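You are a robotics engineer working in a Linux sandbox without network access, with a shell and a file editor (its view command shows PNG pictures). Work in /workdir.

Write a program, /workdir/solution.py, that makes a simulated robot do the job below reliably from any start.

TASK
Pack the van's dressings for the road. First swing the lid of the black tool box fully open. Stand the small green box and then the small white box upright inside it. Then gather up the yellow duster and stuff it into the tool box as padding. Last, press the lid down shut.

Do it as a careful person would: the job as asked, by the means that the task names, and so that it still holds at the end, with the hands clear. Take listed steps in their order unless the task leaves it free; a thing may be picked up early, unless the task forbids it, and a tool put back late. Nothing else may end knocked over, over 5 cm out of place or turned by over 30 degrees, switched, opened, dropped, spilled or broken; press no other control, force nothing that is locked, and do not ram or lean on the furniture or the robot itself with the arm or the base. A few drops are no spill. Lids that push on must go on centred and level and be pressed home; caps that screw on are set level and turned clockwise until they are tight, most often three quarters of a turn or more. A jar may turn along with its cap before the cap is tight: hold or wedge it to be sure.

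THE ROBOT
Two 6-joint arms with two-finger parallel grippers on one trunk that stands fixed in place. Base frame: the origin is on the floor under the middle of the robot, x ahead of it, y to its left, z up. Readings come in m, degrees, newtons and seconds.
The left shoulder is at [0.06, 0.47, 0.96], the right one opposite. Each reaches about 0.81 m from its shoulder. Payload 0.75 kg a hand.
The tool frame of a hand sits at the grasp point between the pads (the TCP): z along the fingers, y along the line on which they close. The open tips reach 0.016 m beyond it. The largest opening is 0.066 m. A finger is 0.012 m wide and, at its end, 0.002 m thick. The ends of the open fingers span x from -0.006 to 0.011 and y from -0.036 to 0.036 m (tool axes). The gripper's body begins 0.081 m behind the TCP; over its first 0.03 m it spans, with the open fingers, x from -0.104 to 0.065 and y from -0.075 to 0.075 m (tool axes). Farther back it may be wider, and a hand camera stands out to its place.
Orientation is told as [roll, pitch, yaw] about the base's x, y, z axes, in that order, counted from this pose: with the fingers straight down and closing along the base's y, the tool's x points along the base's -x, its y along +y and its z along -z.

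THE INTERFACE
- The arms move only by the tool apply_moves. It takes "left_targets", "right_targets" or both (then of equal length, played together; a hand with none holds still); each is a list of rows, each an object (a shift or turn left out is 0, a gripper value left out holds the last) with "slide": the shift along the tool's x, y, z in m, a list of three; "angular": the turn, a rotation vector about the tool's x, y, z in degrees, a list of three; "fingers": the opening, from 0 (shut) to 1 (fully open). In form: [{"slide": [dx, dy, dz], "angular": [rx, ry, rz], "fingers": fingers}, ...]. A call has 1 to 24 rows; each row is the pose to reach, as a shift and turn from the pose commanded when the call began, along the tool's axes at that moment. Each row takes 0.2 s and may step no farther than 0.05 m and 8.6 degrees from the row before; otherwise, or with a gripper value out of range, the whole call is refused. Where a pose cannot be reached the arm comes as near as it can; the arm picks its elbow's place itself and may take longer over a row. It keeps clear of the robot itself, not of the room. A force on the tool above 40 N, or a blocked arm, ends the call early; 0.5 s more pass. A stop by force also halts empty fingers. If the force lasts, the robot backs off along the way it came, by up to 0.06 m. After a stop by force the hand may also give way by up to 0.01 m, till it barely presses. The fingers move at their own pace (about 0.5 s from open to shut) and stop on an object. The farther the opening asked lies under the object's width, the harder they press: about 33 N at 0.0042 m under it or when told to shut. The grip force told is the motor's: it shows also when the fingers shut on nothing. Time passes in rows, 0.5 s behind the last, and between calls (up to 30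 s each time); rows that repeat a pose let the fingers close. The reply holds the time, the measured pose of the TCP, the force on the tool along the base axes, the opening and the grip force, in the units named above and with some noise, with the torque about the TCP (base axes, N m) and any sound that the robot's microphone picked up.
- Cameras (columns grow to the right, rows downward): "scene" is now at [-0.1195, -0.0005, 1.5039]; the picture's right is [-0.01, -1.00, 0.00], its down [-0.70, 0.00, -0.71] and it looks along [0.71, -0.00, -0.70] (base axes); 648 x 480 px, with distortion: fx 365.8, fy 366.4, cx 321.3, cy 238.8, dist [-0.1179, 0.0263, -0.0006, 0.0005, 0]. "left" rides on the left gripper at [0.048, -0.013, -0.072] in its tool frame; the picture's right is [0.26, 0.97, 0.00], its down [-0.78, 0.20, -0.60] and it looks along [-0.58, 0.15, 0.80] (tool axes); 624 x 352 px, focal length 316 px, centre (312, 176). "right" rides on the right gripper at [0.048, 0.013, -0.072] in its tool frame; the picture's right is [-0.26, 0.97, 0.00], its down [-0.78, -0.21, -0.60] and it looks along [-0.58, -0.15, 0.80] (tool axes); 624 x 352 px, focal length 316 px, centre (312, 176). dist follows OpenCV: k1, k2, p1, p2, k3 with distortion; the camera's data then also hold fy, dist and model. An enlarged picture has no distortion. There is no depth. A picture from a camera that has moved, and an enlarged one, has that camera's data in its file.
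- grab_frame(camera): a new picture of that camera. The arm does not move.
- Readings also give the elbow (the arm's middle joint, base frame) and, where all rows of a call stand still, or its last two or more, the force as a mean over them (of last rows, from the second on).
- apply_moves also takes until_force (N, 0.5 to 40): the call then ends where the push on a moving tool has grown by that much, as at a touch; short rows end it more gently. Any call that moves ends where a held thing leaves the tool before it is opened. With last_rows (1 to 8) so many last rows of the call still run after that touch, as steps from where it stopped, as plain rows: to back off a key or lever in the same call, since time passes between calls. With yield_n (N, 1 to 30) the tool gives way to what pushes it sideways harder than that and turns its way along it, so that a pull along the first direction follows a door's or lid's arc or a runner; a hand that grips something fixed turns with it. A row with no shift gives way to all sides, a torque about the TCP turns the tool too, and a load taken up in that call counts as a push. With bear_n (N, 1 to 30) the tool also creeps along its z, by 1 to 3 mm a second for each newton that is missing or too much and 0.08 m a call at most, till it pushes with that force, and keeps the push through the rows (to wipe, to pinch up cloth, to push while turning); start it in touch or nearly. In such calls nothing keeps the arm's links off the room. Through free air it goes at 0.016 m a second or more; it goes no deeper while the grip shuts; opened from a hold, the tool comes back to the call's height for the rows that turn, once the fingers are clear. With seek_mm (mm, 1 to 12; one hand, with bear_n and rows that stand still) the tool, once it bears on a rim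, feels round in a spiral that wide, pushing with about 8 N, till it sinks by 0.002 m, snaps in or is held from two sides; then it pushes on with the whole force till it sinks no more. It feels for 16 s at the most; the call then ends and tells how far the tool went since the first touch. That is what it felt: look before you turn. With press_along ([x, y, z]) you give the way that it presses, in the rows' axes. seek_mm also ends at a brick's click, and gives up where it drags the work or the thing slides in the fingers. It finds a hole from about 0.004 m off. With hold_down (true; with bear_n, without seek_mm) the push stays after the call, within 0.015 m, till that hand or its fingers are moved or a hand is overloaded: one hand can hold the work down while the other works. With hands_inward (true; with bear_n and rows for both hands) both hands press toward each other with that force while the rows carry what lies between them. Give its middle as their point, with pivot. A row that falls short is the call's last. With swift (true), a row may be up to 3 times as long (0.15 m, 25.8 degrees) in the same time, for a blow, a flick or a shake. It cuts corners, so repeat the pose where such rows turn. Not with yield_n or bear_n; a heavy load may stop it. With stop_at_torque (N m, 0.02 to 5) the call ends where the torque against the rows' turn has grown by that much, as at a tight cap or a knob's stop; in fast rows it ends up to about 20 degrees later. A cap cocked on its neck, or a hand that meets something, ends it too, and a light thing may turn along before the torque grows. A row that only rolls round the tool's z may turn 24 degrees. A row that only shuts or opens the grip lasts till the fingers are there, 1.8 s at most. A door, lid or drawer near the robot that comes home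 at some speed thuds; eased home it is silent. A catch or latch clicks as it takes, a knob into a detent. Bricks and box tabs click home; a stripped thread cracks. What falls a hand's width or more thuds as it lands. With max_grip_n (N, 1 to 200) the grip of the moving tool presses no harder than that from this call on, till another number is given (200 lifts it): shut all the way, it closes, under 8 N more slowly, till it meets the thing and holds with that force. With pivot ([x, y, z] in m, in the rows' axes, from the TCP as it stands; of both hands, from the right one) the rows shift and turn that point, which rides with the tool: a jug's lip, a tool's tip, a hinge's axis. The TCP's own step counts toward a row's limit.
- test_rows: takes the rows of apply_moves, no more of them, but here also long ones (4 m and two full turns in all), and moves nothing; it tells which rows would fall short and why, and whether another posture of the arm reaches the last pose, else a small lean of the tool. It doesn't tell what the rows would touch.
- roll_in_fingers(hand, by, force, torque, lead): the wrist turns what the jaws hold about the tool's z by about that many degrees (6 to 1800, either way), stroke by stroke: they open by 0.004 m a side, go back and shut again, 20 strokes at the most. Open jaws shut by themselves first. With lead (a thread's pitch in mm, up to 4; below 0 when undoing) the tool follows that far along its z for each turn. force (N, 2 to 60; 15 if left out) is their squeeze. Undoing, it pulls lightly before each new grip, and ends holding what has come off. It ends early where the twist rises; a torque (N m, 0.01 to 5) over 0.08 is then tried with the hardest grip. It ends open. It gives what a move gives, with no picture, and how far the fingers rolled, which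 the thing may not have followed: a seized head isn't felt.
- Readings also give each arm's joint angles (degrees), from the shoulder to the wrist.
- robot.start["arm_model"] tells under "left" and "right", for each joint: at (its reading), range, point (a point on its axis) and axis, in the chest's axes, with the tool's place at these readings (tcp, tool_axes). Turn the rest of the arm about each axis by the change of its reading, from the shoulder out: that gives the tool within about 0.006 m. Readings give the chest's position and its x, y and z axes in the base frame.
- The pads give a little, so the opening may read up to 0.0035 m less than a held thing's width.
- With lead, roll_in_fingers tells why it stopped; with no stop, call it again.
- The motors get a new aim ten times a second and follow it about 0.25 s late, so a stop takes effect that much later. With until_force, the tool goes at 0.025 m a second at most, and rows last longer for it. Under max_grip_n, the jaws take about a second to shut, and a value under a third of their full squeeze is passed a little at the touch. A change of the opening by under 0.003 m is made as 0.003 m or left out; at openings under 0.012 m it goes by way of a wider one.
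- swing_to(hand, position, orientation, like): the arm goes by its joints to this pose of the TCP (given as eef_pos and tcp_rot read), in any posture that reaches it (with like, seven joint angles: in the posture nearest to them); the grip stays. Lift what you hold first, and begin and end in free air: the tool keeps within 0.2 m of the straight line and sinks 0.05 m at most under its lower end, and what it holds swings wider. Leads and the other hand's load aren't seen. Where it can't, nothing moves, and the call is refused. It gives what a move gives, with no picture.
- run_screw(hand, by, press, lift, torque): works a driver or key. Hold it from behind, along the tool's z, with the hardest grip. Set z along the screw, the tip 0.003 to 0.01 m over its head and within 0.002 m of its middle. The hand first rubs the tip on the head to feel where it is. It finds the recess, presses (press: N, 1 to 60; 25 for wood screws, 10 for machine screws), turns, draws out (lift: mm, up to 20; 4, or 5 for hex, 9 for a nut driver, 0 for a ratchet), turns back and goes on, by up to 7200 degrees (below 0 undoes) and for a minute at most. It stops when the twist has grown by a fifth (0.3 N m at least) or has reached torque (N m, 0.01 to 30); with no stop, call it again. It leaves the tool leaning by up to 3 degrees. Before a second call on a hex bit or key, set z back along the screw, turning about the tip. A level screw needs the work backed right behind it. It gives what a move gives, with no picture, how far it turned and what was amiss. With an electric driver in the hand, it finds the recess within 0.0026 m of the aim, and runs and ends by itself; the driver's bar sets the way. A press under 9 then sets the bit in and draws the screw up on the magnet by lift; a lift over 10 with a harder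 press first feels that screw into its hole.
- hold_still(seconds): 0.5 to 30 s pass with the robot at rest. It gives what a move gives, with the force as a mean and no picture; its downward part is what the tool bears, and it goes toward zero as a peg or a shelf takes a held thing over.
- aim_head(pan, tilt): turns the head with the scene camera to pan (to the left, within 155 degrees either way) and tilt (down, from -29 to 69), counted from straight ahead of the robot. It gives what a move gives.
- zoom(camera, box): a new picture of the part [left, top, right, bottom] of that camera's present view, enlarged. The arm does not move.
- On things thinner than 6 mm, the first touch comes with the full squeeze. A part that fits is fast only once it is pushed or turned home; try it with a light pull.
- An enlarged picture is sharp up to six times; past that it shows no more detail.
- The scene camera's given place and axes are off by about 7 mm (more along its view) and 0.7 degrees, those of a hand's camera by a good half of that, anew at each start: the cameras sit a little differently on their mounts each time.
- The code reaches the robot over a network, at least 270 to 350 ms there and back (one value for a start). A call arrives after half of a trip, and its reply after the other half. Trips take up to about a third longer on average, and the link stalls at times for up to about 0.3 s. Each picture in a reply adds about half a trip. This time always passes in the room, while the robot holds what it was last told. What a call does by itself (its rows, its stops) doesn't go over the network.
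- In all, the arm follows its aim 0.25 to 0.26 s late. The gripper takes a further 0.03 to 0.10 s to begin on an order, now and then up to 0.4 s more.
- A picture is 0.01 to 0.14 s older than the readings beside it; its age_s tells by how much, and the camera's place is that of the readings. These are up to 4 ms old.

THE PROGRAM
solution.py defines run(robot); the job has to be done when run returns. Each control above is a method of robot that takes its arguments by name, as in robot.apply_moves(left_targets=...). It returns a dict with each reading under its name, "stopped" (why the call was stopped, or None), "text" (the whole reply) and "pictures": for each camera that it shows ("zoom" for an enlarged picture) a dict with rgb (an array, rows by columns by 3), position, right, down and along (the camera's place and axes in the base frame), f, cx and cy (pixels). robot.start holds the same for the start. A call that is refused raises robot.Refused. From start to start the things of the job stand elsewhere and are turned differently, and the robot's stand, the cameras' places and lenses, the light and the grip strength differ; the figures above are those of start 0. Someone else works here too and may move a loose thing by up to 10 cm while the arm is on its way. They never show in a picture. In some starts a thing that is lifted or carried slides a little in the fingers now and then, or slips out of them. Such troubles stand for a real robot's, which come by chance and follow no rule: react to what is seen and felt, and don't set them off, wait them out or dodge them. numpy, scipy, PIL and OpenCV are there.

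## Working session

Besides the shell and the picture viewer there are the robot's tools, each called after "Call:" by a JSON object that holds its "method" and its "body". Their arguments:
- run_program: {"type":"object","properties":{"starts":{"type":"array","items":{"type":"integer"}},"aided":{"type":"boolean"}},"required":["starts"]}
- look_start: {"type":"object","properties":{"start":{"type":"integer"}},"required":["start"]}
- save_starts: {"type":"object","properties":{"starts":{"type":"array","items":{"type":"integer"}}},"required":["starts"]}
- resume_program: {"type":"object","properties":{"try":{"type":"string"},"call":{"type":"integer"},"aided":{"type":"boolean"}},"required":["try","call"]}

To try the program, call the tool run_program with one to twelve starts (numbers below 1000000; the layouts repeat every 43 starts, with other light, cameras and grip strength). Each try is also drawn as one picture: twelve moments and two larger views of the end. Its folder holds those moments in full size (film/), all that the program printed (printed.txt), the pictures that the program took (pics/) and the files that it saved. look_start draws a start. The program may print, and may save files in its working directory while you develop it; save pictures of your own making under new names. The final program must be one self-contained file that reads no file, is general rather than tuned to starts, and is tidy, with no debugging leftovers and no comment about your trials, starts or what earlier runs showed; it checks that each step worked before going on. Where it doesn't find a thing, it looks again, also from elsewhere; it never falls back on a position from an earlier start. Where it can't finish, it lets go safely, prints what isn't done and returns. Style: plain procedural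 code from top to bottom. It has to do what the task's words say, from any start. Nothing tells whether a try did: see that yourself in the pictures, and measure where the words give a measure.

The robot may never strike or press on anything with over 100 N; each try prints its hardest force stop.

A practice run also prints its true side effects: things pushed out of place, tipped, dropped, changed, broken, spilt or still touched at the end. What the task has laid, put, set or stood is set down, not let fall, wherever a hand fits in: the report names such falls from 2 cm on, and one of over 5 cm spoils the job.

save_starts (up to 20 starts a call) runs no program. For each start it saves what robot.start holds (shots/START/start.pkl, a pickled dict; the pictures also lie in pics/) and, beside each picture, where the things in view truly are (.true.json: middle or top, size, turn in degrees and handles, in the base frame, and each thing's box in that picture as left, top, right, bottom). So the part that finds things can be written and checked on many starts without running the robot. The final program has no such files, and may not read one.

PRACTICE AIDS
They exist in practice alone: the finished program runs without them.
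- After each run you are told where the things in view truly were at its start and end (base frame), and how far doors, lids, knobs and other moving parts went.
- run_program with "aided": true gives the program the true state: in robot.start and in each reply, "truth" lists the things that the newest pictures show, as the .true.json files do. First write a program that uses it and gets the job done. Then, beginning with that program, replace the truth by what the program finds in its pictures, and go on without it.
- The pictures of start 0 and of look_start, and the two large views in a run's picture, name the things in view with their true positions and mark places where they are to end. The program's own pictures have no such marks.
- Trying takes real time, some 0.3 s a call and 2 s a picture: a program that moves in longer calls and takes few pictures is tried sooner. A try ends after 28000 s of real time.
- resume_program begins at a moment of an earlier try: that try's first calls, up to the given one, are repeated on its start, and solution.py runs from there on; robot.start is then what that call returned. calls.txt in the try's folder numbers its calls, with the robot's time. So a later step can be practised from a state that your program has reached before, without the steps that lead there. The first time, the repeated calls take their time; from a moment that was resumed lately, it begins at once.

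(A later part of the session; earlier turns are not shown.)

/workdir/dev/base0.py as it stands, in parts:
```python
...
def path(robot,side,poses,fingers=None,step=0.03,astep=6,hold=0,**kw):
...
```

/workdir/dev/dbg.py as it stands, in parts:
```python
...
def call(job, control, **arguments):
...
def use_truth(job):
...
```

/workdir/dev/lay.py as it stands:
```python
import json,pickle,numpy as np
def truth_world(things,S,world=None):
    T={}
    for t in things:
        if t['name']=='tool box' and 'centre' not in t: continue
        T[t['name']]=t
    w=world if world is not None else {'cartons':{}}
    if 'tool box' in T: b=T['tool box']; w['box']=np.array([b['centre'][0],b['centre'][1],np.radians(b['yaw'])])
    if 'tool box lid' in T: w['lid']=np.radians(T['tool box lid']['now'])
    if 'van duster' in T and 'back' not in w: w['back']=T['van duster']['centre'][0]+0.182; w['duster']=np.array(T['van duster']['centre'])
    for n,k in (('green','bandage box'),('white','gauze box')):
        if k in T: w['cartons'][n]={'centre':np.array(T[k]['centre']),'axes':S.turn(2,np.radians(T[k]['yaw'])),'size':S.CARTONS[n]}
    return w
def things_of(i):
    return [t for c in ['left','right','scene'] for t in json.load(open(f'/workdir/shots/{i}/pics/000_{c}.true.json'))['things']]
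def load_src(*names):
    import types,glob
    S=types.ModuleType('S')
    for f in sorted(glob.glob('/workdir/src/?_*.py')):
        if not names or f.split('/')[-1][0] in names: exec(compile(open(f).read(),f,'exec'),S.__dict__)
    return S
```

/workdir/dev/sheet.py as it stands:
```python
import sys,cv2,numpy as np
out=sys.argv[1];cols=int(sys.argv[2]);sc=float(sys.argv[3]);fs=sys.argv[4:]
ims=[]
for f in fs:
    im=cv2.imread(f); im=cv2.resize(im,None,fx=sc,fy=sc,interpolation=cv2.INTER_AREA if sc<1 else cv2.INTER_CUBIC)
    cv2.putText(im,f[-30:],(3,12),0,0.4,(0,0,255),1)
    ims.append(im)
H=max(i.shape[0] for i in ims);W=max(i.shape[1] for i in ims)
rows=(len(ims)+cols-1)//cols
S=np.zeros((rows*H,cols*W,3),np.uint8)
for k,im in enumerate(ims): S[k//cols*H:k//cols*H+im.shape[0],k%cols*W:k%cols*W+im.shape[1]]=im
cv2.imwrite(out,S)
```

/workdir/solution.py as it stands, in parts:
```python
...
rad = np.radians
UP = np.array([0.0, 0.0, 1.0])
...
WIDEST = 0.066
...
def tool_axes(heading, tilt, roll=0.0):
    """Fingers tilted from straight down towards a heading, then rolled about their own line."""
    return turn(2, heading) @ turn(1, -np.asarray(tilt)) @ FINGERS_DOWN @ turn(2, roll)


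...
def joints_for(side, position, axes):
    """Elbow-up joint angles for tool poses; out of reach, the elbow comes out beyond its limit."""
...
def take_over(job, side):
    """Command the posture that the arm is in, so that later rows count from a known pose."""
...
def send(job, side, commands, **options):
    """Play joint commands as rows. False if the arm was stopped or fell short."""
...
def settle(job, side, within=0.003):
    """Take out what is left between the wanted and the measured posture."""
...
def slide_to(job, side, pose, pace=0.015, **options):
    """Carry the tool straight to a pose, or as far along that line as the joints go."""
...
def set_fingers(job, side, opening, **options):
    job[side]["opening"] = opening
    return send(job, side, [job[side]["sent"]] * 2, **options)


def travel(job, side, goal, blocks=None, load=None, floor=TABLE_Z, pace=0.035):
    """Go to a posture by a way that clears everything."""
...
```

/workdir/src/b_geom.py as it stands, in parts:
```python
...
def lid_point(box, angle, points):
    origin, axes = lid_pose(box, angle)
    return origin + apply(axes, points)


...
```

View /workdir/dev/s1.jpg

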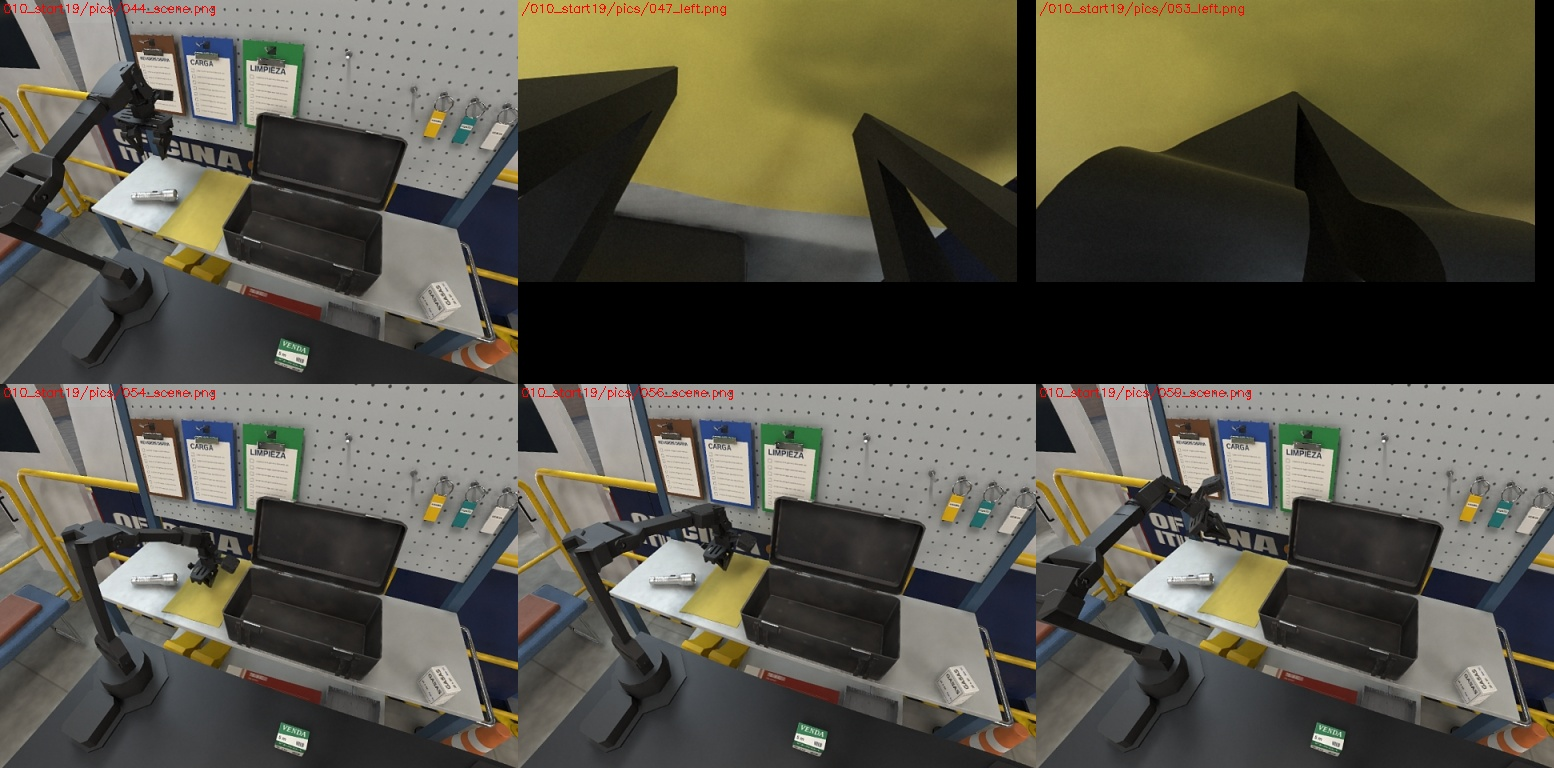

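View /workdir/dev/s2.jpg

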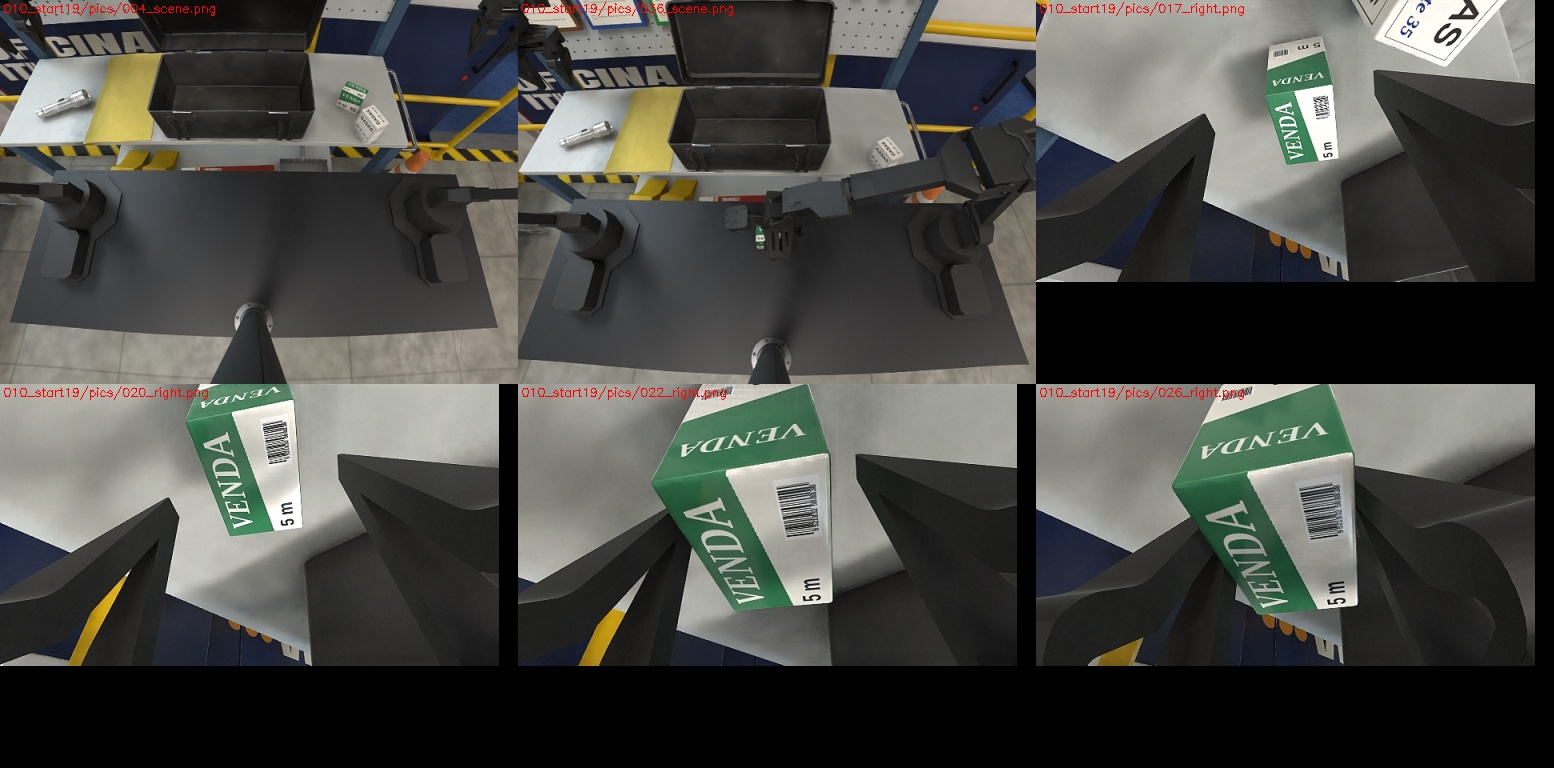

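```bash
cd /workdir; python dev/showlog.py runs/010_start19 44 60; python - <<'E'
import pickle
L=pickle.load(open('/workdir/runs/010_start19/log.pkl','rb'))
for i in (49,50):
    print(L[i]['text'])
for i in (43,52,53,55,58):
    print(i,[t for t in L[i].get('truth',[]) if 'duster' in t['name']])
E
```

```text
44 grab_frame scene
45 ap l 89.9 [422 400 978] e [0 0 -4] F [0 0 -10] g0.0/25 G[63 7 865]-89/0
46 grab_frame scene
47 ap l 95.5 [370 401 1127] e [-2 1 -5] F [14 1 6] g0.0/25
48 grab_frame scene
49 ap l 99.8 [370 370 1251] e [-2 0 -1] F [-11 0 -15] g0.0/25
50 grab_frame scene
51 ap l 106.1 [352 167 1242] e [4 57 1] F [-12 10 -13] g0.0/26
52 ap l 108.8 [348 111 1239] e [0 0 -1] F [-16 13 -19] g0.0/25
53 grab_frame scene
54 ap l 113.9 [347 111 1097] e [-2 0 -3] F [14 -12 6] g0.0/25
55 grab_frame scene
56 ap l 117.2 [348 111 969] e [-1 1 -1] F [2 0 7] g0.0/26
57 grab_frame scene
58 ap l 120.2 [348 112 969] e [-1 1 -1] F [-2 3 -2] g49.5/0
59 ap l 124.5 [347 110 1140] e [-1 0 -1] F [-14 15 -15] g49.5/0
60 grab_frame left
taken
t: 106.1
left_eef_pos: [0.352, 0.167, 1.2416]
left_tcp_rot: [0.4, -39.9, -83.6]
left_wrist_force: [-12.2, 9.6, -13.2]
left_moment: [0.19, 0.3, -0.25]
left_grip_width: 0.0
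left_finger_force: 26.1
left_joint angles: [32.4, 0.0, 0.0, 63.3, 29.7, 88.9, -44.1]
left_elbow: [0.1099, 0.4381, 1.2599]
right_eef_pos: [0.2992, -0.4697, 1.1562]
right_tcp_rot: [0.2, 0.9, -0.1]
right_wrist_force: [-0.2, 1.8, -9.4]
right_moment: [0.1, -0.39, 0.09]
right_grip_width: 0.0601
right_finger_force: 0.0
right_joint angles: [-0.1, -19.3, 0.0, 91.3, 0.2, 109.0, 0.0]
right_elbow: [0.0169, -0.4699, 1.2631]
left joints allow a turn about the tool's z of: [130.0, -220.0]
chest position: [-0.0002, 0.0001, 0.96]
chest axes: [[1.0, 0.0, 0.0], [0.0, 1.0, 0.0], [0.0, 0.0, 1.0]]
head pan, tilt: [20.0, 42.0]
43 [{'name': 'van duster', 'centre': [0.454, 0.4, 0.88], 'corners': [[0.278, 0.293, 0.881], [0.628, 0.31, 0.863], [0.623, 0.512, 0.876], [0.267, 0.496, 0.882]], 'top_z': 0.882, 'own_corners': [[0.267, 0.496, 0.882], [0.278, 0.293, 0.881], [0.628, 0.31, 0.863], [0.623, 0.512, 0.876]], 'lies_open': 1.0}]
52 [{'name': 'van duster', 'centre': [0.454, 0.4, 0.88], 'corners': [[0.278, 0.293, 0.881], [0.628, 0.31, 0.863], [0.623, 0.512, 0.876], [0.266, 0.496, 0.882]], 'top_z': 0.882, 'own_corners': [[0.266, 0.496, 0.882], [0.278, 0.293, 0.881], [0.628, 0.31, 0.863], [0.623, 0.512, 0.876]], 'lies_open': 1.0}]
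53 [{'name': 'van duster', 'centre': [0.454, 0.4, 0.88], 'corners': [[0.278, 0.293, 0.881], [0.628, 0.31, 0.863], [0.623, 0.512, 0.876], [0.266, 0.496, 0.882]], 'top_z': 0.882, 'own_corners': [[0.266, 0.496, 0.882], [0.278, 0.293, 0.881], [0.628, 0.31, 0.863], [0.623, 0.512, 0.876]], 'lies_open': 1.0}]
55 [{'name': 'van duster', 'centre': [0.454, 0.4, 0.88], 'corners': [[0.278, 0.293, 0.881], [0.628, 0.31, 0.863], [0.623, 0.512, 0.876], [0.266, 0.496, 0.882]], 'top_z': 0.882, 'own_corners': [[0.266, 0.496, 0.882], [0.278, 0.293, 0.881], [0.628, 0.31, 0.863], [0.623, 0.512, 0.876]], 'lies_open': 1.0}]
58 [{'name': 'van duster', 'centre': [0.454, 0.4, 0.88], 'corners': [[0.278, 0.293, 0.881], [0.628, 0.31, 0.863], [0.623, 0.512, 0.876], [0.266, 0.496, 0.882]], 'top_z': 0.882, 'own_corners': [[0.266, 0.496, 0.882], [0.278, 0.293, 0.881], [0.628, 0.31, 0.863], [0.623, 0.512, 0.876]], 'lies_open': 1.0}]
```

```bash
cd /workdir; python dev/showlog.py runs/010_start19 30 44; sed -n 42,58p runs/010_start19/calls.txt | cut -c1-200; python - <<'E'
import pickle
L=pickle.load(open('/workdir/runs/010_start19/log.pkl','rb'))
for i,d in enumerate(L):
    if 'bear_n' in d['args']: print(d['text'][:900])
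for i in (0,3,5,30,33,37):
    print(i,[t for t in L[i].get('truth',[]) if 'duster' in t['name']])
E
```

```text
30 ap r 58.5 [68 0 875] e [0 0 0] F [0 1 -2] g60.1/0
31 ap r 61.1 [71 -2 976] e [1 -1 -5] F [-1 -1 -10] g60.1/0
32 grab_frame right
33 ap r 67.4 [295 -310 1096] e .. F [0 0 -9] g60.1/0
34 ap r 70.0 [300 -469 1156] e [-1 1 -1] F [1 1 -10] g60.1/0
35 aim_head 
36 grab_frame scene
37 ap l 77.5 [423 402 940] e [0 2 -1] F [1 1 7] g66.0/0
38 grab_frame left
39 ap l 79.6 [423 400 904] e [1 0 -1] F [2 1 7] g66.0/0
40 ap l 82.1 [423 401 898] e [1 0 -8] F [0 1 9] g66.0/0 G[63 6 865]-89/0
41 ap l 85.4 [424 400 897] e [1 0 -9] F [1 1 11] g0.0/26
42 sw l 86.5 [424 400 897] e [0 0 1] F [1 -1 5] g0.0/25
43 grab_frame left
44 grab_frame scene
42 86.5 s swing_to
43 86.8 s grab_frame
44 87.3 s grab_frame
45 89.9 s apply_moves
46 90.3 s grab_frame
47 95.5 s apply_moves
48 95.8 s grab_frame
49 99.8 s apply_moves
50 100.3 s grab_frame
51 106.1 s apply_moves
52 108.8 s apply_moves
53 109.1 s grab_frame
54 113.9 s apply_moves
55 114.2 s grab_frame
56 117.2 s apply_moves
57 117.6 s grab_frame
58 120.2 s apply_moves
t: 82.1
left_eef_pos: [0.4234, 0.4007, 0.8977]
left_tcp_rot: [0.0, -0.1, -90.1]
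left_wrist_force: [0.1, 1.3, 9.0]
left_mean force: [2.74, 0.32, 11.28]
left_moment: [0.03, 0.06, 0.0]
left_grip_width: 0.066
left_finger_force: 0.0
left_joint angles: [10.8, 9.7, 0.0, 109.9, 0.1, 60.4, -79.5]
left_elbow: [0.1671, 0.45, 1.2459]
right_eef_pos: [0.2992, -0.4697, 1.1561]
right_tcp_rot: [0.2, 0.9, -0.1]
right_wrist_force: [0.7, 1.5, -10.0]
right_mean force: [-0.12, 1.11, -10.07]
right_moment: [0.07, -0.38, 0.11]
right_grip_width: 0.0601
right_finger_force: 0.0
right_joint angles: [-0.1, -19.3, 0.0, 91.3, 0.2, 109.0, 0.0]
right_elbow: [0.0169, -0.4699, 1.2631]
left joints allow a turn about the tool's z of: [90.0, -250.0]
chest position: [-0.0004, -0.0, 0.96]
chest axes: [[1.0, 0.0, 0.0002], [0.0, 1.0, 0.0002], [-0.0002, -0.0002, 1.0]]
head pan, tilt: [20.0, 42.0]
t: 85.4
left_eef_pos: [0.4244, 0.3997, 0.8969]
left_tcp_rot: [0.3, -0.2, -90.1]
left_wrist_force: [0.9, 1.2, 11.2]
left_mean force: [1.4, 0.24, 11.55]
left_moment: [0.04, 0.1, 0.02]
left_grip_width: 0.0
left_finger_force: 26.0
left_joint angles: [10.9, 9.8, 0.0, 110.0, 0.1, 60.0, -79.3]
left_elbow: [0.168, 0.449, 1.2459]
right_eef_pos: [0.2992, -0.4697, 1.1561]
right_tcp_rot: [0.2, 0.9, -0.1]
right_wrist_force: [0.5, 0.5, -10.1]
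right_mean force: [0.12, 1.02, -9.97]
right_moment: [0.1, -0.4, 0.05]
right_grip_width: 0.0601
right_finger_force: 0.1
right_joint angles: [-0.1, -19.3, 0.0, 91.3, 0.2, 109.0, 0.0]
right_elbow: [0.0169, -0.4699, 1.2631]
left joints allow a turn about the tool's z of: [90.0, -250.0]
chest position: [-0.0004, -0.0001, 0.96]
chest axes: [[1.0, 0.0, 0.0002], [0.0, 1.0, 0.0002], [-0.0002, -0.0002, 1.0]]
head pan, tilt: [20.0, 42.0]
0 [{'name': 'van duster', 'centre': [0.423, 0.4, 0.881], 'corners': [[0.246, 0.294, 0.881], [0.604, 0.31, 0.881], [0.593, 0.512, 0.881], [0.234, 0.496, 0.882]], 'top_z': 0.882, 'own_corners': [[0.234, 0.496, 0.882], [0.246, 0.294, 0.881], [0.604, 0.31, 0.881], [0.593, 0.512, 0.881]], 'lies_open': 1.0}]
3 [{'name': 'van duster', 'centre': [0.423, 0.4, 0.881], 'corners': [[0.246, 0.294, 0.881], [0.604, 0.31, 0.881], [0.593, 0.512, 0.881], [0.234, 0.496, 0.882]], 'top_z': 0.882, 'own_corners': [[0.234, 0.496, 0.882], [0.246, 0.294, 0.881], [0.604, 0.31, 0.881], [0.593, 0.512, 0.881]], 'lies_open': 1.0}]
5 [{'name': 'van duster', 'centre': [0.423, 0.4, 0.881], 'corners': [[0.246, 0.294, 0.881], [0.604, 0.31, 0.881], [0.593, 0.512, 0.881], [0.234, 0.496, 0.882]], 'top_z': 0.882, 'own_corners': [[0.234, 0.496, 0.882], [0.246, 0.294, 0.881], [0.604, 0.31, 0.881], [0.593, 0.512, 0.881]], 'lies_open': 1.0}]
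30 [{'name': 'van duster', 'centre': [0.423, 0.4, 0.881], 'corners': [[0.246, 0.294, 0.881], [0.604, 0.31, 0.881], [0.593, 0.512, 0.881], [0.234, 0.496, 0.882]], 'top_z': 0.882, 'own_corners': [[0.234, 0.496, 0.882], [0.246, 0.294, 0.881], [0.604, 0.31, 0.881], [0.593, 0.512, 0.881]], 'lies_open': 1.0}]
33 [{'name': 'van duster', 'centre': [0.423, 0.4, 0.881], 'corners': [[0.246, 0.294, 0.881], [0.604, 0.31, 0.881], [0.593, 0.512, 0.881], [0.234, 0.496, 0.882]], 'top_z': 0.882, 'own_corners': [[0.234, 0.496, 0.882], [0.246, 0.294, 0.881], [0.604, 0.31, 0.881], [0.593, 0.512, 0.881]], 'lies_open': 1.0}]
37 [{'name': 'van duster', 'centre': [0.423, 0.4, 0.881], 'corners': [[0.246, 0.294, 0.881], [0.604, 0.31, 0.881], [0.593, 0.512, 0.881], [0.234, 0.496, 0.882]], 'top_z': 0.882, 'own_corners': [[0.234, 0.496, 0.882], [0.246, 0.294, 0.881], [0.604, 0.31, 0.881], [0.593, 0.512, 0.881]], 'lies_open': 1.0}]
```

```bash
cd /workdir; cat > dev/exp2.py <<'E'
def run(robot):
    job = {'robot': robot, 'reply': robot.start, 'left': {'opening': WIDEST}, 'right': {'opening': WIDEST}, 'cartons': {}}
    T = use_truth(job)
    s = 'left'
    take_over(job, s)
    d = np.array(T['van duster']['centre'])
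    call(job, 'aim_head', pan=30, tilt=42)
    def dus():
        call(job, 'grab_frame', camera='scene')
        t = use_truth(job)['van duster']
        return t
    trials = [(-.1, 0, dict(bear_n=12), 0), (.1, -90, dict(bear_n=12, yield_n=2), 0), (0, -90, dict(bear_n=25), 0)]
    for dx, hd, opt, _ in trials:
        p = d + [dx, 0, 0]
        R = tool_axes(rad(hd), 0.0)
        set_fingers(job, s, WIDEST)
        travel(job, s, joints_for(s, p + .06 * UP, R))
        slide_to(job, s, (p + .022 * UP, R)); settle(job, s)
        f0 = job['reply'][s + '_moment']
        send(job, s, [job[s]['sent']] * 14, **opt)
        r = job['reply']; print('pressed', hd, opt, r[s + '_eef_pos'], r[s + '_tcp_rot'], f0, r[s + '_moment'], r[s + '_wrist_force'])
        job[s]['opening'] = 0.0
        send(job, s, [job[s]['sent']] * 7, bear_n=opt['bear_n'])
        r = job['reply']; print(' shut', r[s + '_eef_pos'], r[s + '_tcp_rot'], r[s + '_moment'], r[s + '_grip_width'])
        take_over(job, s)
        slide_to(job, s, (p + .07 * UP, R))
        t = dus(); print(' lifted', t['centre'], t['top_z'], t['lies_open'], job['reply'][s + '_grip_width'])
        call(job, 'grab_frame', camera=s)
        if dx == 0: break
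        slide_to(job, s, (p + .025 * UP, R))
        set_fingers(job, s, WIDEST)
        slide_to(job, s, (p + .07 * UP, R))
    R = tool_axes(rad(-60), rad(40))
    slide_to(job, s, (d + [-.05, 0, .3], R))
    print(dus())
E
cat > dev/mk.sh <<'E'
#!/bin/bash
# mk.sh exp.py : library + debug + experiment
cd /workdir; cat src/[a-d]_*.py dev/dbg.py "$@" > solution.py
E
chmod +x dev/mk.sh; dev/mk.sh dev/exp2.py
```

```text
(no output)
```

Call:
{"method": "run_program", "body": {"starts": [19,2,6], "aided": true}}

```text
start 19: the program ran to its end; ended at 74 s after 39 calls; force stops 0; side effects: van duster is still touched; picture: runs/011_start19/film.png
truly, at the start (base frame, m): tool box lid middle [0.455, 0.06, 1.12], turned to 68.0 degrees (shut 0.0, open 105.0); bandage box middle [0.38, -0.278, 0.912], turned -121.0 degrees; tool box top [0.35, 0.06, 0.884], turned -90.0 degrees; gauze box middle [0.278, -0.309, 0.92], turned 27.0 degrees; van duster middle [0.423, 0.4, 0.881], its own corners [[0.234, 0.496, 0.882], [0.246, 0.294, 0.881], [0.604, 0.31, 0.881], [0.593, 0.512, 0.881]], 100% lying open; tool box middle [0.35, 0.06, 0.941], turned -90.0 degrees; torch middle [0.37, 0.6, 0.902], turned -70.0 degrees; loading list board middle [0.591, 0.45, 1.242], turned -90.0 degrees; gate key middle [0.591, -0.355, 1.25], turned -90.0 degrees; daily check board middle [0.591, 0.65, 1.242], turned -90.0 degrees; kiosk key middle [0.591, -0.28, 1.25], turned -90.0 degrees; cleaning list board middle [0.591, 0.25, 1.242], turned -90.0 degrees; ramp key middle [0.591, -0.205, 1.25], turned -90.0 degrees
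truly, at the end (base frame, m): tool box lid middle [0.455, 0.06, 1.12], turned to 68.0 degrees (shut 0.0, open 105.0); bandage box middle [0.38, -0.278, 0.912], turned -121.0 degrees; tool box top [0.35, 0.06, 0.884], turned -90.0 degrees; gauze box middle [0.278, -0.309, 0.92], turned 27.0 degrees; van duster middle [0.383, 0.388, 1.071], its own corners [[0.341, 0.393, 1.004], [0.378, 0.36, 1.021], [0.393, 0.351, 0.949], [0.39, 0.401, 0.939]], 14% lying open; tool box middle [0.35, 0.06, 0.941], turned -90.0 degrees; loading list board middle [0.591, 0.45, 1.242], turned -90.0 degrees; cleaning list board middle [0.591, 0.25, 1.242], turned -90.0 degrees; torch middle [0.37, 0.6, 0.902], turned -70.0 degrees; daily check board middle [0.591, 0.65, 1.242], turned -90.0 degrees; kiosk key middle [0.591, -0.28, 1.25], turned -90.0 degrees; ramp key middle [0.591, -0.205, 1.25], turned -90.0 degrees
truly, parts that move: tool box lid turns from 0 (shut) to 105 (open) degrees: 68 at the start, 68 to 68 on the way, 68 at the end
pressed 0 {'bear_n': 12} [0.3303, 0.3974, 0.8978] [-0.4, -2.1, -0.3] [0.09, 0.3, -0.01] [0.63, 0.44, 0.08] [0.3, 0.0, 19.3]
 shut [0.3303, 0.3972, 0.8973] [-0.5, -2.0, -0.2] [0.07, 0.15, -0.02] 0.0017
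 lifted [0.407, 0.396, 0.894] 0.947 0.8 0.0017
pressed -90 {'bear_n': 12, 'yield_n': 2} [0.5299, 0.3996, 0.8984] [1.3, -0.2, -90.1] [0.14, 0.12, -0.06] [0.14, 0.0, -0.04] [-13.6, 2.8, 12.2]
 shut [0.5296, 0.3992, 0.8969] [1.1, -0.3, -90.1] [0.24, 0.09, -0.05] 0.0
 lifted [0.443, 0.401, 0.881] 0.893 1.0 0.0
pressed -90 {'bear_n': 25} [0.4246, 0.3986, 0.8981] [1.5, -0.4, -90.2] [-0.02, 0.45, 0.1] [0.16, 1.03, -0.01] [2.8, -0.8, 32.0]
 shut [0.4282, 0.3983, 0.8965] [2.7, -0.6, -90.2] [0.07, -0.03, 0.11] 0.0017
 lifted [0.459, 0.401, 0.892] 0.938 0.84 0.0017
{'name': 'van duster', 'centre': [0.384, 0.386, 1.071], 'corners': [[0.448, 0.343, 0.974], [0.462, 0.386, 0.971], [0.373, 0.465, 1.099], [0.326, 0.377, 1.08]], 'top_z': 1.178, 'own_corners': [[0.343, 0.391, 1.004], [0.38, 0.358, 1.021], [0.395, 0.347, 0.95], [0.392, 0.399, 0.939]], 'lies_open': 0.15}

start 2: the program ran to its end; ended at 73 s after 38 calls; force stops 0; side effects: van duster is still touched; picture: runs/011_start2/film.png
truly, at the start (base frame, m): tool box lid middle [0.36, 0.029, 1.12], turned to 68.0 degrees (shut 0.0, open 105.0); bandage box middle [0.345, -0.209, 0.912], turned -14.0 degrees; gauze box middle [0.435, -0.362, 0.92], turned -110.0 degrees; van duster middle [0.473, 0.4, 0.881], its own corners [[0.284, 0.496, 0.882], [0.296, 0.294, 0.881], [0.654, 0.31, 0.881], [0.643, 0.512, 0.881]], 100% lying open; tool box middle [0.465, 0.041, 0.941], turned 96.0 degrees; torch middle [0.42, 0.6, 0.902], turned -70.0 degrees; loading list board middle [0.641, 0.45, 1.242], turned -90.0 degrees; gate key middle [0.641, -0.355, 1.25], turned -90.0 degrees; daily check board middle [0.641, 0.65, 1.242], turned -90.0 degrees; kiosk key middle [0.641, -0.28, 1.25], turned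 -90.0 degrees; cleaning list board middle [0.641, 0.25, 1.242], turned -90.0 degrees; ramp key middle [0.641, -0.205, 1.25], turned -90.0 degrees
truly, at the end (base frame, m): tool box lid middle [0.36, 0.029, 1.12], turned to 68.0 degrees (shut 0.0, open 105.0); bandage box middle [0.345, -0.209, 0.912], turned -14.0 degrees; gauze box middle [0.435, -0.362, 0.92], turned -110.0 degrees; van duster middle [0.435, 0.384, 1.065], its own corners [[0.389, 0.394, 0.994], [0.438, 0.359, 1.018], [0.445, 0.342, 0.951], [0.45, 0.4, 0.931]], 15% lying open; tool box middle [0.465, 0.041, 0.941], turned 96.0 degrees; loading list board middle [0.641, 0.45, 1.242], turned -90.0 degrees; cleaning list board middle [0.641, 0.25, 1.242], turned -90.0 degrees; torch middle [0.42, 0.6, 0.902], turned -70.0 degrees; daily check board middle [0.641, 0.65, 1.242], turned -90.0 degrees; ramp key middle [0.641, -0.205, 1.25], turned -90.0 degrees
truly, parts that move: tool box lid turns from 0 (shut) to 105 (open) degrees: 68 at the start, 68 to 68 on the way, 68 at the end
pressed 0 {'bear_n': 12} [0.3749, 0.3983, 0.8979] [-0.3, -0.9, -0.1] [0.08, 0.38, 0.02] [-0.47, 0.13, -0.09] [4.5, 0.4, 18.4]
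 shut [0.3744, 0.398, 0.8973] [-0.3, -0.8, 0.0] [-0.12, -0.11, 0.02] 0.002
 lifted [0.465, 0.411, 0.891] 0.94 0.85 0.0017
pressed -90 {'bear_n': 12, 'yield_n': 2} [0.5732, 0.401, 0.8972] [0.0, 0.0, -90.1] [0.11, 0.39, 0.0] [0.09, 0.15, 0.0] [-17.5, 2.1, 13.0]
 shut [0.5756, 0.4012, 0.8968] [0.4, 0.1, -90.0] [0.1, -0.13, -0.01] 0.0028
 lifted [0.486, 0.407, 0.895] 0.944 0.77 0.0025
pressed -90 {'bear_n': 25} [0.4822, 0.399, 0.8987] [2.8, -0.5, -90.1] [0.14, 0.1, -0.01] [0.28, 1.54, -0.1] [8.7, -1.8, 32.8]
 shut [0.4862, 0.3991, 0.8965] [4.0, -0.6, -89.9] [0.06, 0.22, 0.0] 0.002
 lifted [0.507, 0.408, 0.891] 0.939 0.82 0.0017
{'name': 'van duster', 'centre': [0.435, 0.383, 1.065], 'corners': [[0.495, 0.324, 0.974], [0.518, 0.353, 0.972], [0.416, 0.463, 1.086], [0.374, 0.384, 1.093]], 'top_z': 1.173, 'own_corners': [[0.389, 0.394, 0.994], [0.437, 0.358, 1.018], [0.445, 0.34, 0.951], [0.45, 0.399, 0.931]], 'lies_open': 0.15}

start 6: the program ran to its end; ended at 83 s after 40 calls; force stops 0; side effects: van duster is still touched; picture: runs/011_start6/film.png
truly, at the start (base frame, m): tool box lid middle [0.397, -0.065, 1.12], turned to 68.0 degrees (shut 0.0, open 105.0); bandage box middle [0.348, -0.142, 0.912], turned 53.0 degrees; tool box top [0.391, 0.04, 0.884], turned -177.0 degrees; gauze box middle [0.405, -0.308, 0.92], turned 141.0 degrees; van duster middle [0.423, 0.45, 0.881], its own corners [[0.234, 0.546, 0.882], [0.246, 0.344, 0.881], [0.604, 0.36, 0.881], [0.593, 0.562, 0.881]], 100% lying open; tool box middle [0.391, 0.04, 0.941], turned -177.0 degrees; loading list board middle [0.591, 0.5, 1.242], turned -90.0 degrees; torch middle [0.37, 0.65, 0.902], turned -70.0 degrees; gate key middle [0.591, -0.305, 1.25], turned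 -90.0 degrees; cleaning list board middle [0.591, 0.3, 1.242], turned -90.0 degrees; daily check board middle [0.591, 0.7, 1.242], turned -90.0 degrees; kiosk key middle [0.591, -0.23, 1.25], turned -90.0 degrees; ramp key middle [0.591, -0.155, 1.25], turned -90.0 degrees
truly, at the end (base frame, m): tool box lid middle [0.397, -0.065, 1.12], turned to 68.0 degrees (shut 0.0, open 105.0); bandage box middle [0.348, -0.142, 0.912], turned 53.0 degrees; tool box top [0.391, 0.04, 0.884], turned -177.0 degrees; gauze box middle [0.405, -0.308, 0.92], turned 141.0 degrees; van duster middle [0.382, 0.432, 1.076], its own corners [[0.36, 0.448, 0.984], [0.408, 0.417, 1.003], [0.367, 0.391, 0.982], [0.404, 0.459, 0.958]], 15% lying open; tool box middle [0.391, 0.04, 0.941], turned -177.0 degrees; loading list board middle [0.591, 0.5, 1.242], turned -90.0 degrees; cleaning list board middle [0.591, 0.3, 1.242], turned -90.0 degrees; torch middle [0.37, 0.65, 0.902], turned -70.0 degrees; daily check board middle [0.591, 0.7, 1.242], turned -90.0 degrees; ramp key middle [0.591, -0.155, 1.25], turned -90.0 degrees
truly, parts that move: tool box lid turns from 0 (shut) to 105 (open) degrees: 68 at the start, 68 to 68 on the way, 68 at the end
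pressed 0 {'bear_n': 12} [0.3249, 0.4492, 0.8976] [-0.2, -0.9, 0.3] [0.1, 0.3, -0.06] [-0.56, -0.23, -0.1] [6.3, 0.2, 16.0]
 shut [0.3252, 0.4487, 0.8974] [-0.2, -1.0, 0.0] [0.0, 0.18, -0.06] 0.0034
 lifted [0.407, 0.453, 0.899] 0.96 0.7 0.0031
pressed -90 {'bear_n': 12, 'yield_n': 2} [0.5269, 0.4502, 0.8979] [0.5, 0.1, -90.2] [0.06, -0.35, 0.03] [0.02, 0.21, -0.05] [-14.9, 1.6, 15.1]
 shut [0.5281, 0.4499, 0.8972] [0.7, 0.0, -90.3] [0.09, -0.02, -0.04] 0.0029
 lifted [0.427, 0.456, 0.892] 0.936 0.78 0.0023
pressed -90 {'bear_n': 25} [0.4336, 0.4502, 0.8992] [3.2, -0.1, -89.7] [0.01, -0.37, -0.01] [0.17, 0.95, -0.03] [4.1, -0.7, 29.5]
 shut [0.4365, 0.4504, 0.8968] [4.5, -0.2, -89.8] [-0.01, 0.33, 0.02] 0.0021
 lifted [0.435, 0.455, 0.893] 0.94 0.77 0.0021
{'name': 'van duster', 'centre': [0.384, 0.432, 1.076], 'corners': [[0.445, 0.373, 1.005], [0.45, 0.415, 0.989], [0.349, 0.502, 1.082], [0.326, 0.398, 1.091]], 'top_z': 1.173, 'own_corners': [[0.364, 0.448, 0.984], [0.41, 0.417, 1.004], [0.37, 0.39, 0.982], [0.409, 0.459, 0.958]], 'lies_open': 0.16}
```

```bash
cd /workdir; ls runs/011_start19/pics runs/011_start19/film; R=runs/011_start19/pics; python dev/sheet.py dev/s1.jpg 3 0.8 $(ls runs/011_start19/pics/*scene.png | tail -1) $(ls runs/011_start2/pics/*scene.png | tail -1) $(ls runs/011_start6/pics/*scene.png | tail -1) $(ls runs/011_start19/pics/*left.png | tail -3)
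```

```text
runs/011_start19/film:
00_0s.png
01_13s.png
02_19s.png
03_25s.png
04_32s.png
05_44s.png
06_45s.png
07_55s.png
08_60s.png
09_67s.png
10_73s.png
11_74s.png

runs/011_start19/pics:
000_left.json
000_left.png
000_right.json
000_right.png
000_scene.json
000_scene.png
014_scene.json
014_scene.png
015_left.json
015_left.png
031_scene.json
031_scene.png
032_left.json
032_left.png
047_scene.json
047_scene.png
048_left.json
048_left.png
051_scene.json
051_scene.png
```

View /workdir/dev/s1.jpg

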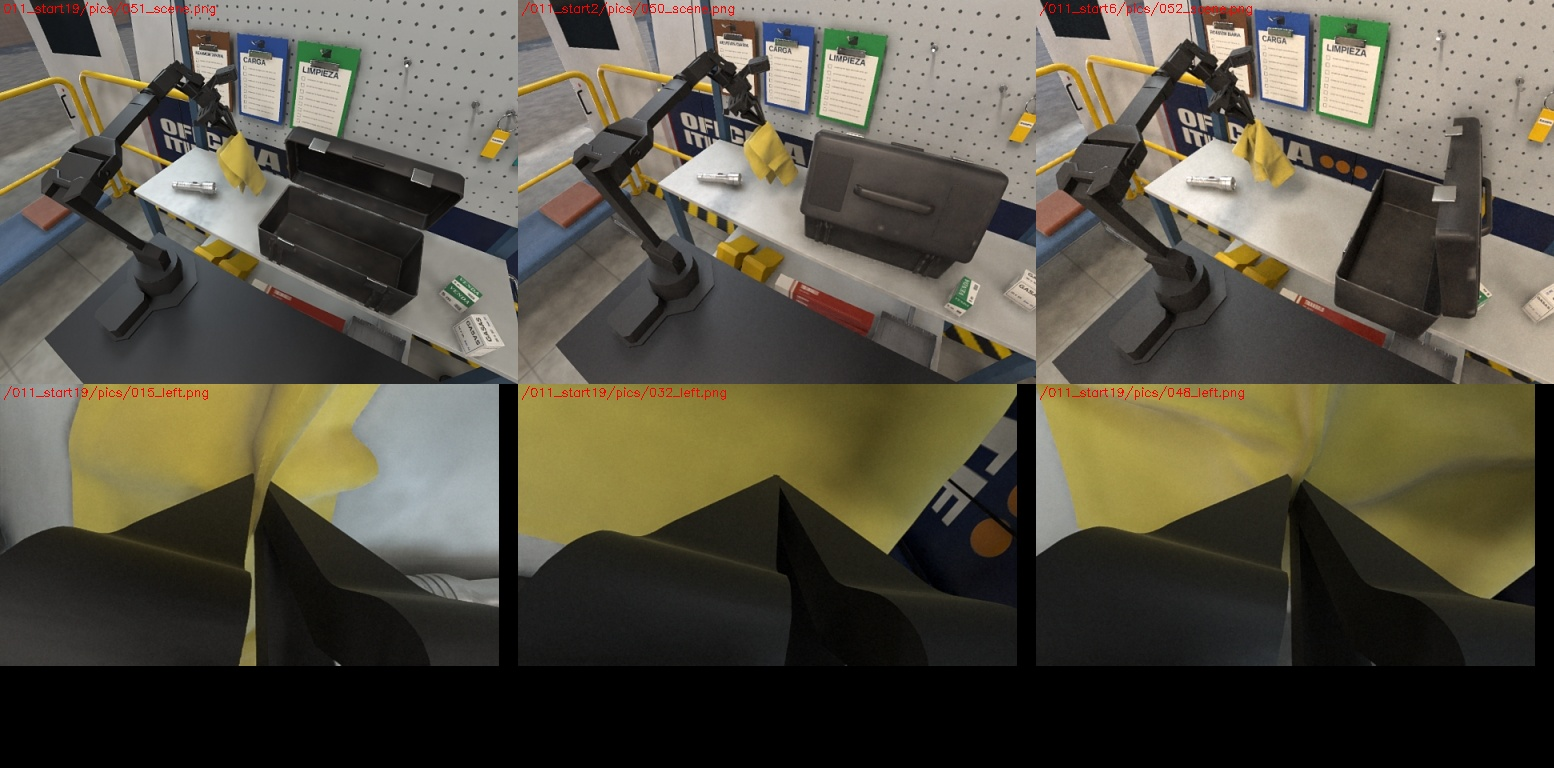

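```bash
cd /workdir; cat dev/f1.py | head -40; python - <<'E'
import sys; sys.path.insert(0,'dev')
from lay import *
S=load_src('a','b')
for i in range(43):
    w=truth_world(things_of(i),S)
    b=w['box']
    pts=np.array([[s*.197,y,z] for s in(-1,1) for y,z in((.207,.03),(.19,.05))])
    gap=w['back']+0.015-S.lid_point(b,np.radians(105),pts)[:,0].max()
    if gap<0.05: print(i,b[:2],round(np.degrees(b[2])),'back',round(w['back'],3),'gap',round(gap,3))
E
```

```text
from lay import *
import time
S=load_src('a','b'); globals().update({k:v for k,v in S.__dict__.items() if k[0]!='_'})
q=np.random.uniform(JOINT_LOW,JOINT_HIGH,(1000,6)); q[:,1]=np.abs(q[:,1])*.5;q[:,2]=np.clip(q[:,2],1,2); p,R=tool_pose('right',q); print(np.abs(joints_for('right',p,R)-q).max(), tool_pose('right',rad([0,-19.3,90.8,0,108.8,0])))
tilts=rad([0,10,20,30,40,50,60])
for i in range(43):
    w=truth_world(things_of(i),S); w['lid']=LID_OPEN; t0=time.time()
    line=f"{i:2d} yaw {np.degrees(w['box'][2]):5.0f}"
    for name in ('green','white'):
        c=w['cartons'][name]; H=c['size'][2]
        res=[]
        for tl in tilts:
            best=[]
            for roll in (0,np.pi):
                yaw=np.arctan2(c['axes'][1,0],c['axes'][0,0])
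                hd,=grid([yaw,yaw+np.pi]); R=tool_axes(hd,tl+0*hd,roll+0*hd); p=c['centre']+[0,0,H/2-.014]
                bl=obstacles(w,(name,'green'))
                pk=np.min([clearance('right',joints_for('right',p+dz*UP+0*R[:,0],R),bl,.062) for dz in (0,.04)],0).max()
                X,Y,hd=grid(np.arange(-.15,.151,.02),np.arange(-.06,.061,.015),rad(np.arange(-180,180,15)))
                ex=np.abs(np.cos(hd))*.033+np.abs(np.sin(hd))*.02; ey=np.abs(np.sin(hd))*.033+np.abs(np.cos(hd))*.02
                m=np.minimum(.187-ex-np.abs(X),.091-ey-np.abs(Y))
                R=tool_axes(hd+w['box'][2],tl+0*hd,roll+0*hd); p=box_point(w['box'],np.c_[X,Y,0*X+.004+H-.014])
                bl=obstacles(w,('green','white'))
                for dz in (0,.05,.1):
                    k=m>0.0; m[k]=np.minimum(m[k],clearance('right',joints_for('right',p[k]+dz*UP,R[k]),bl,.056))
                best.append((min(pk,m.max()),pk,m.max()))
            res.append(max(best))
        line+=' | '+' '.join('%3d'%max(-9,r[0]*1000) for r in res)+' pk%3d pl%3d'%(max(r[1] for r in res)*1000,max(r[2] for r in res)*1000)
    print(line,flush=True)
print(time.time()-t0)
6 [0.391 0.04 ] -177 back 0.605 gap 0.022
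11 [0.387 0.065] -93 back 0.555 gap -0.031
16 [0.444 0.072] -89 back 0.655 gap 0.019
18 [0.364 0.086] -91 back 0.605 gap 0.049
20 [0.38  0.125] -83 back 0.605 gap 0.014
22 [0.449 0.043] 179 back 0.655 gap 0.027
23 [0.478 0.12 ] -90 back 0.705 gap 0.039
26 [0.438 0.021] 0 back 0.655 gap 0.035
30 [0.385 0.033] -94 back 0.555 gap -0.032
32 [0.421 0.046] -95 back 0.655 gap 0.029
33 [0.496 0.077] -9 back 0.705 gap -0.002
35 [0.507 0.025] 172 back 0.705 gap 0.044
36 [ 0.365 -0.054] -179 back 0.555 gap 0.004
37 [0.411 0.064] -103 back 0.655 gap 0.016
38 [0.412 0.105] -96 back 0.655 gap 0.035
41 [0.458 0.017] -179 back 0.655 gap 0.011
42 [0.409 0.07 ] -90 back 0.605 gap 0.008
```

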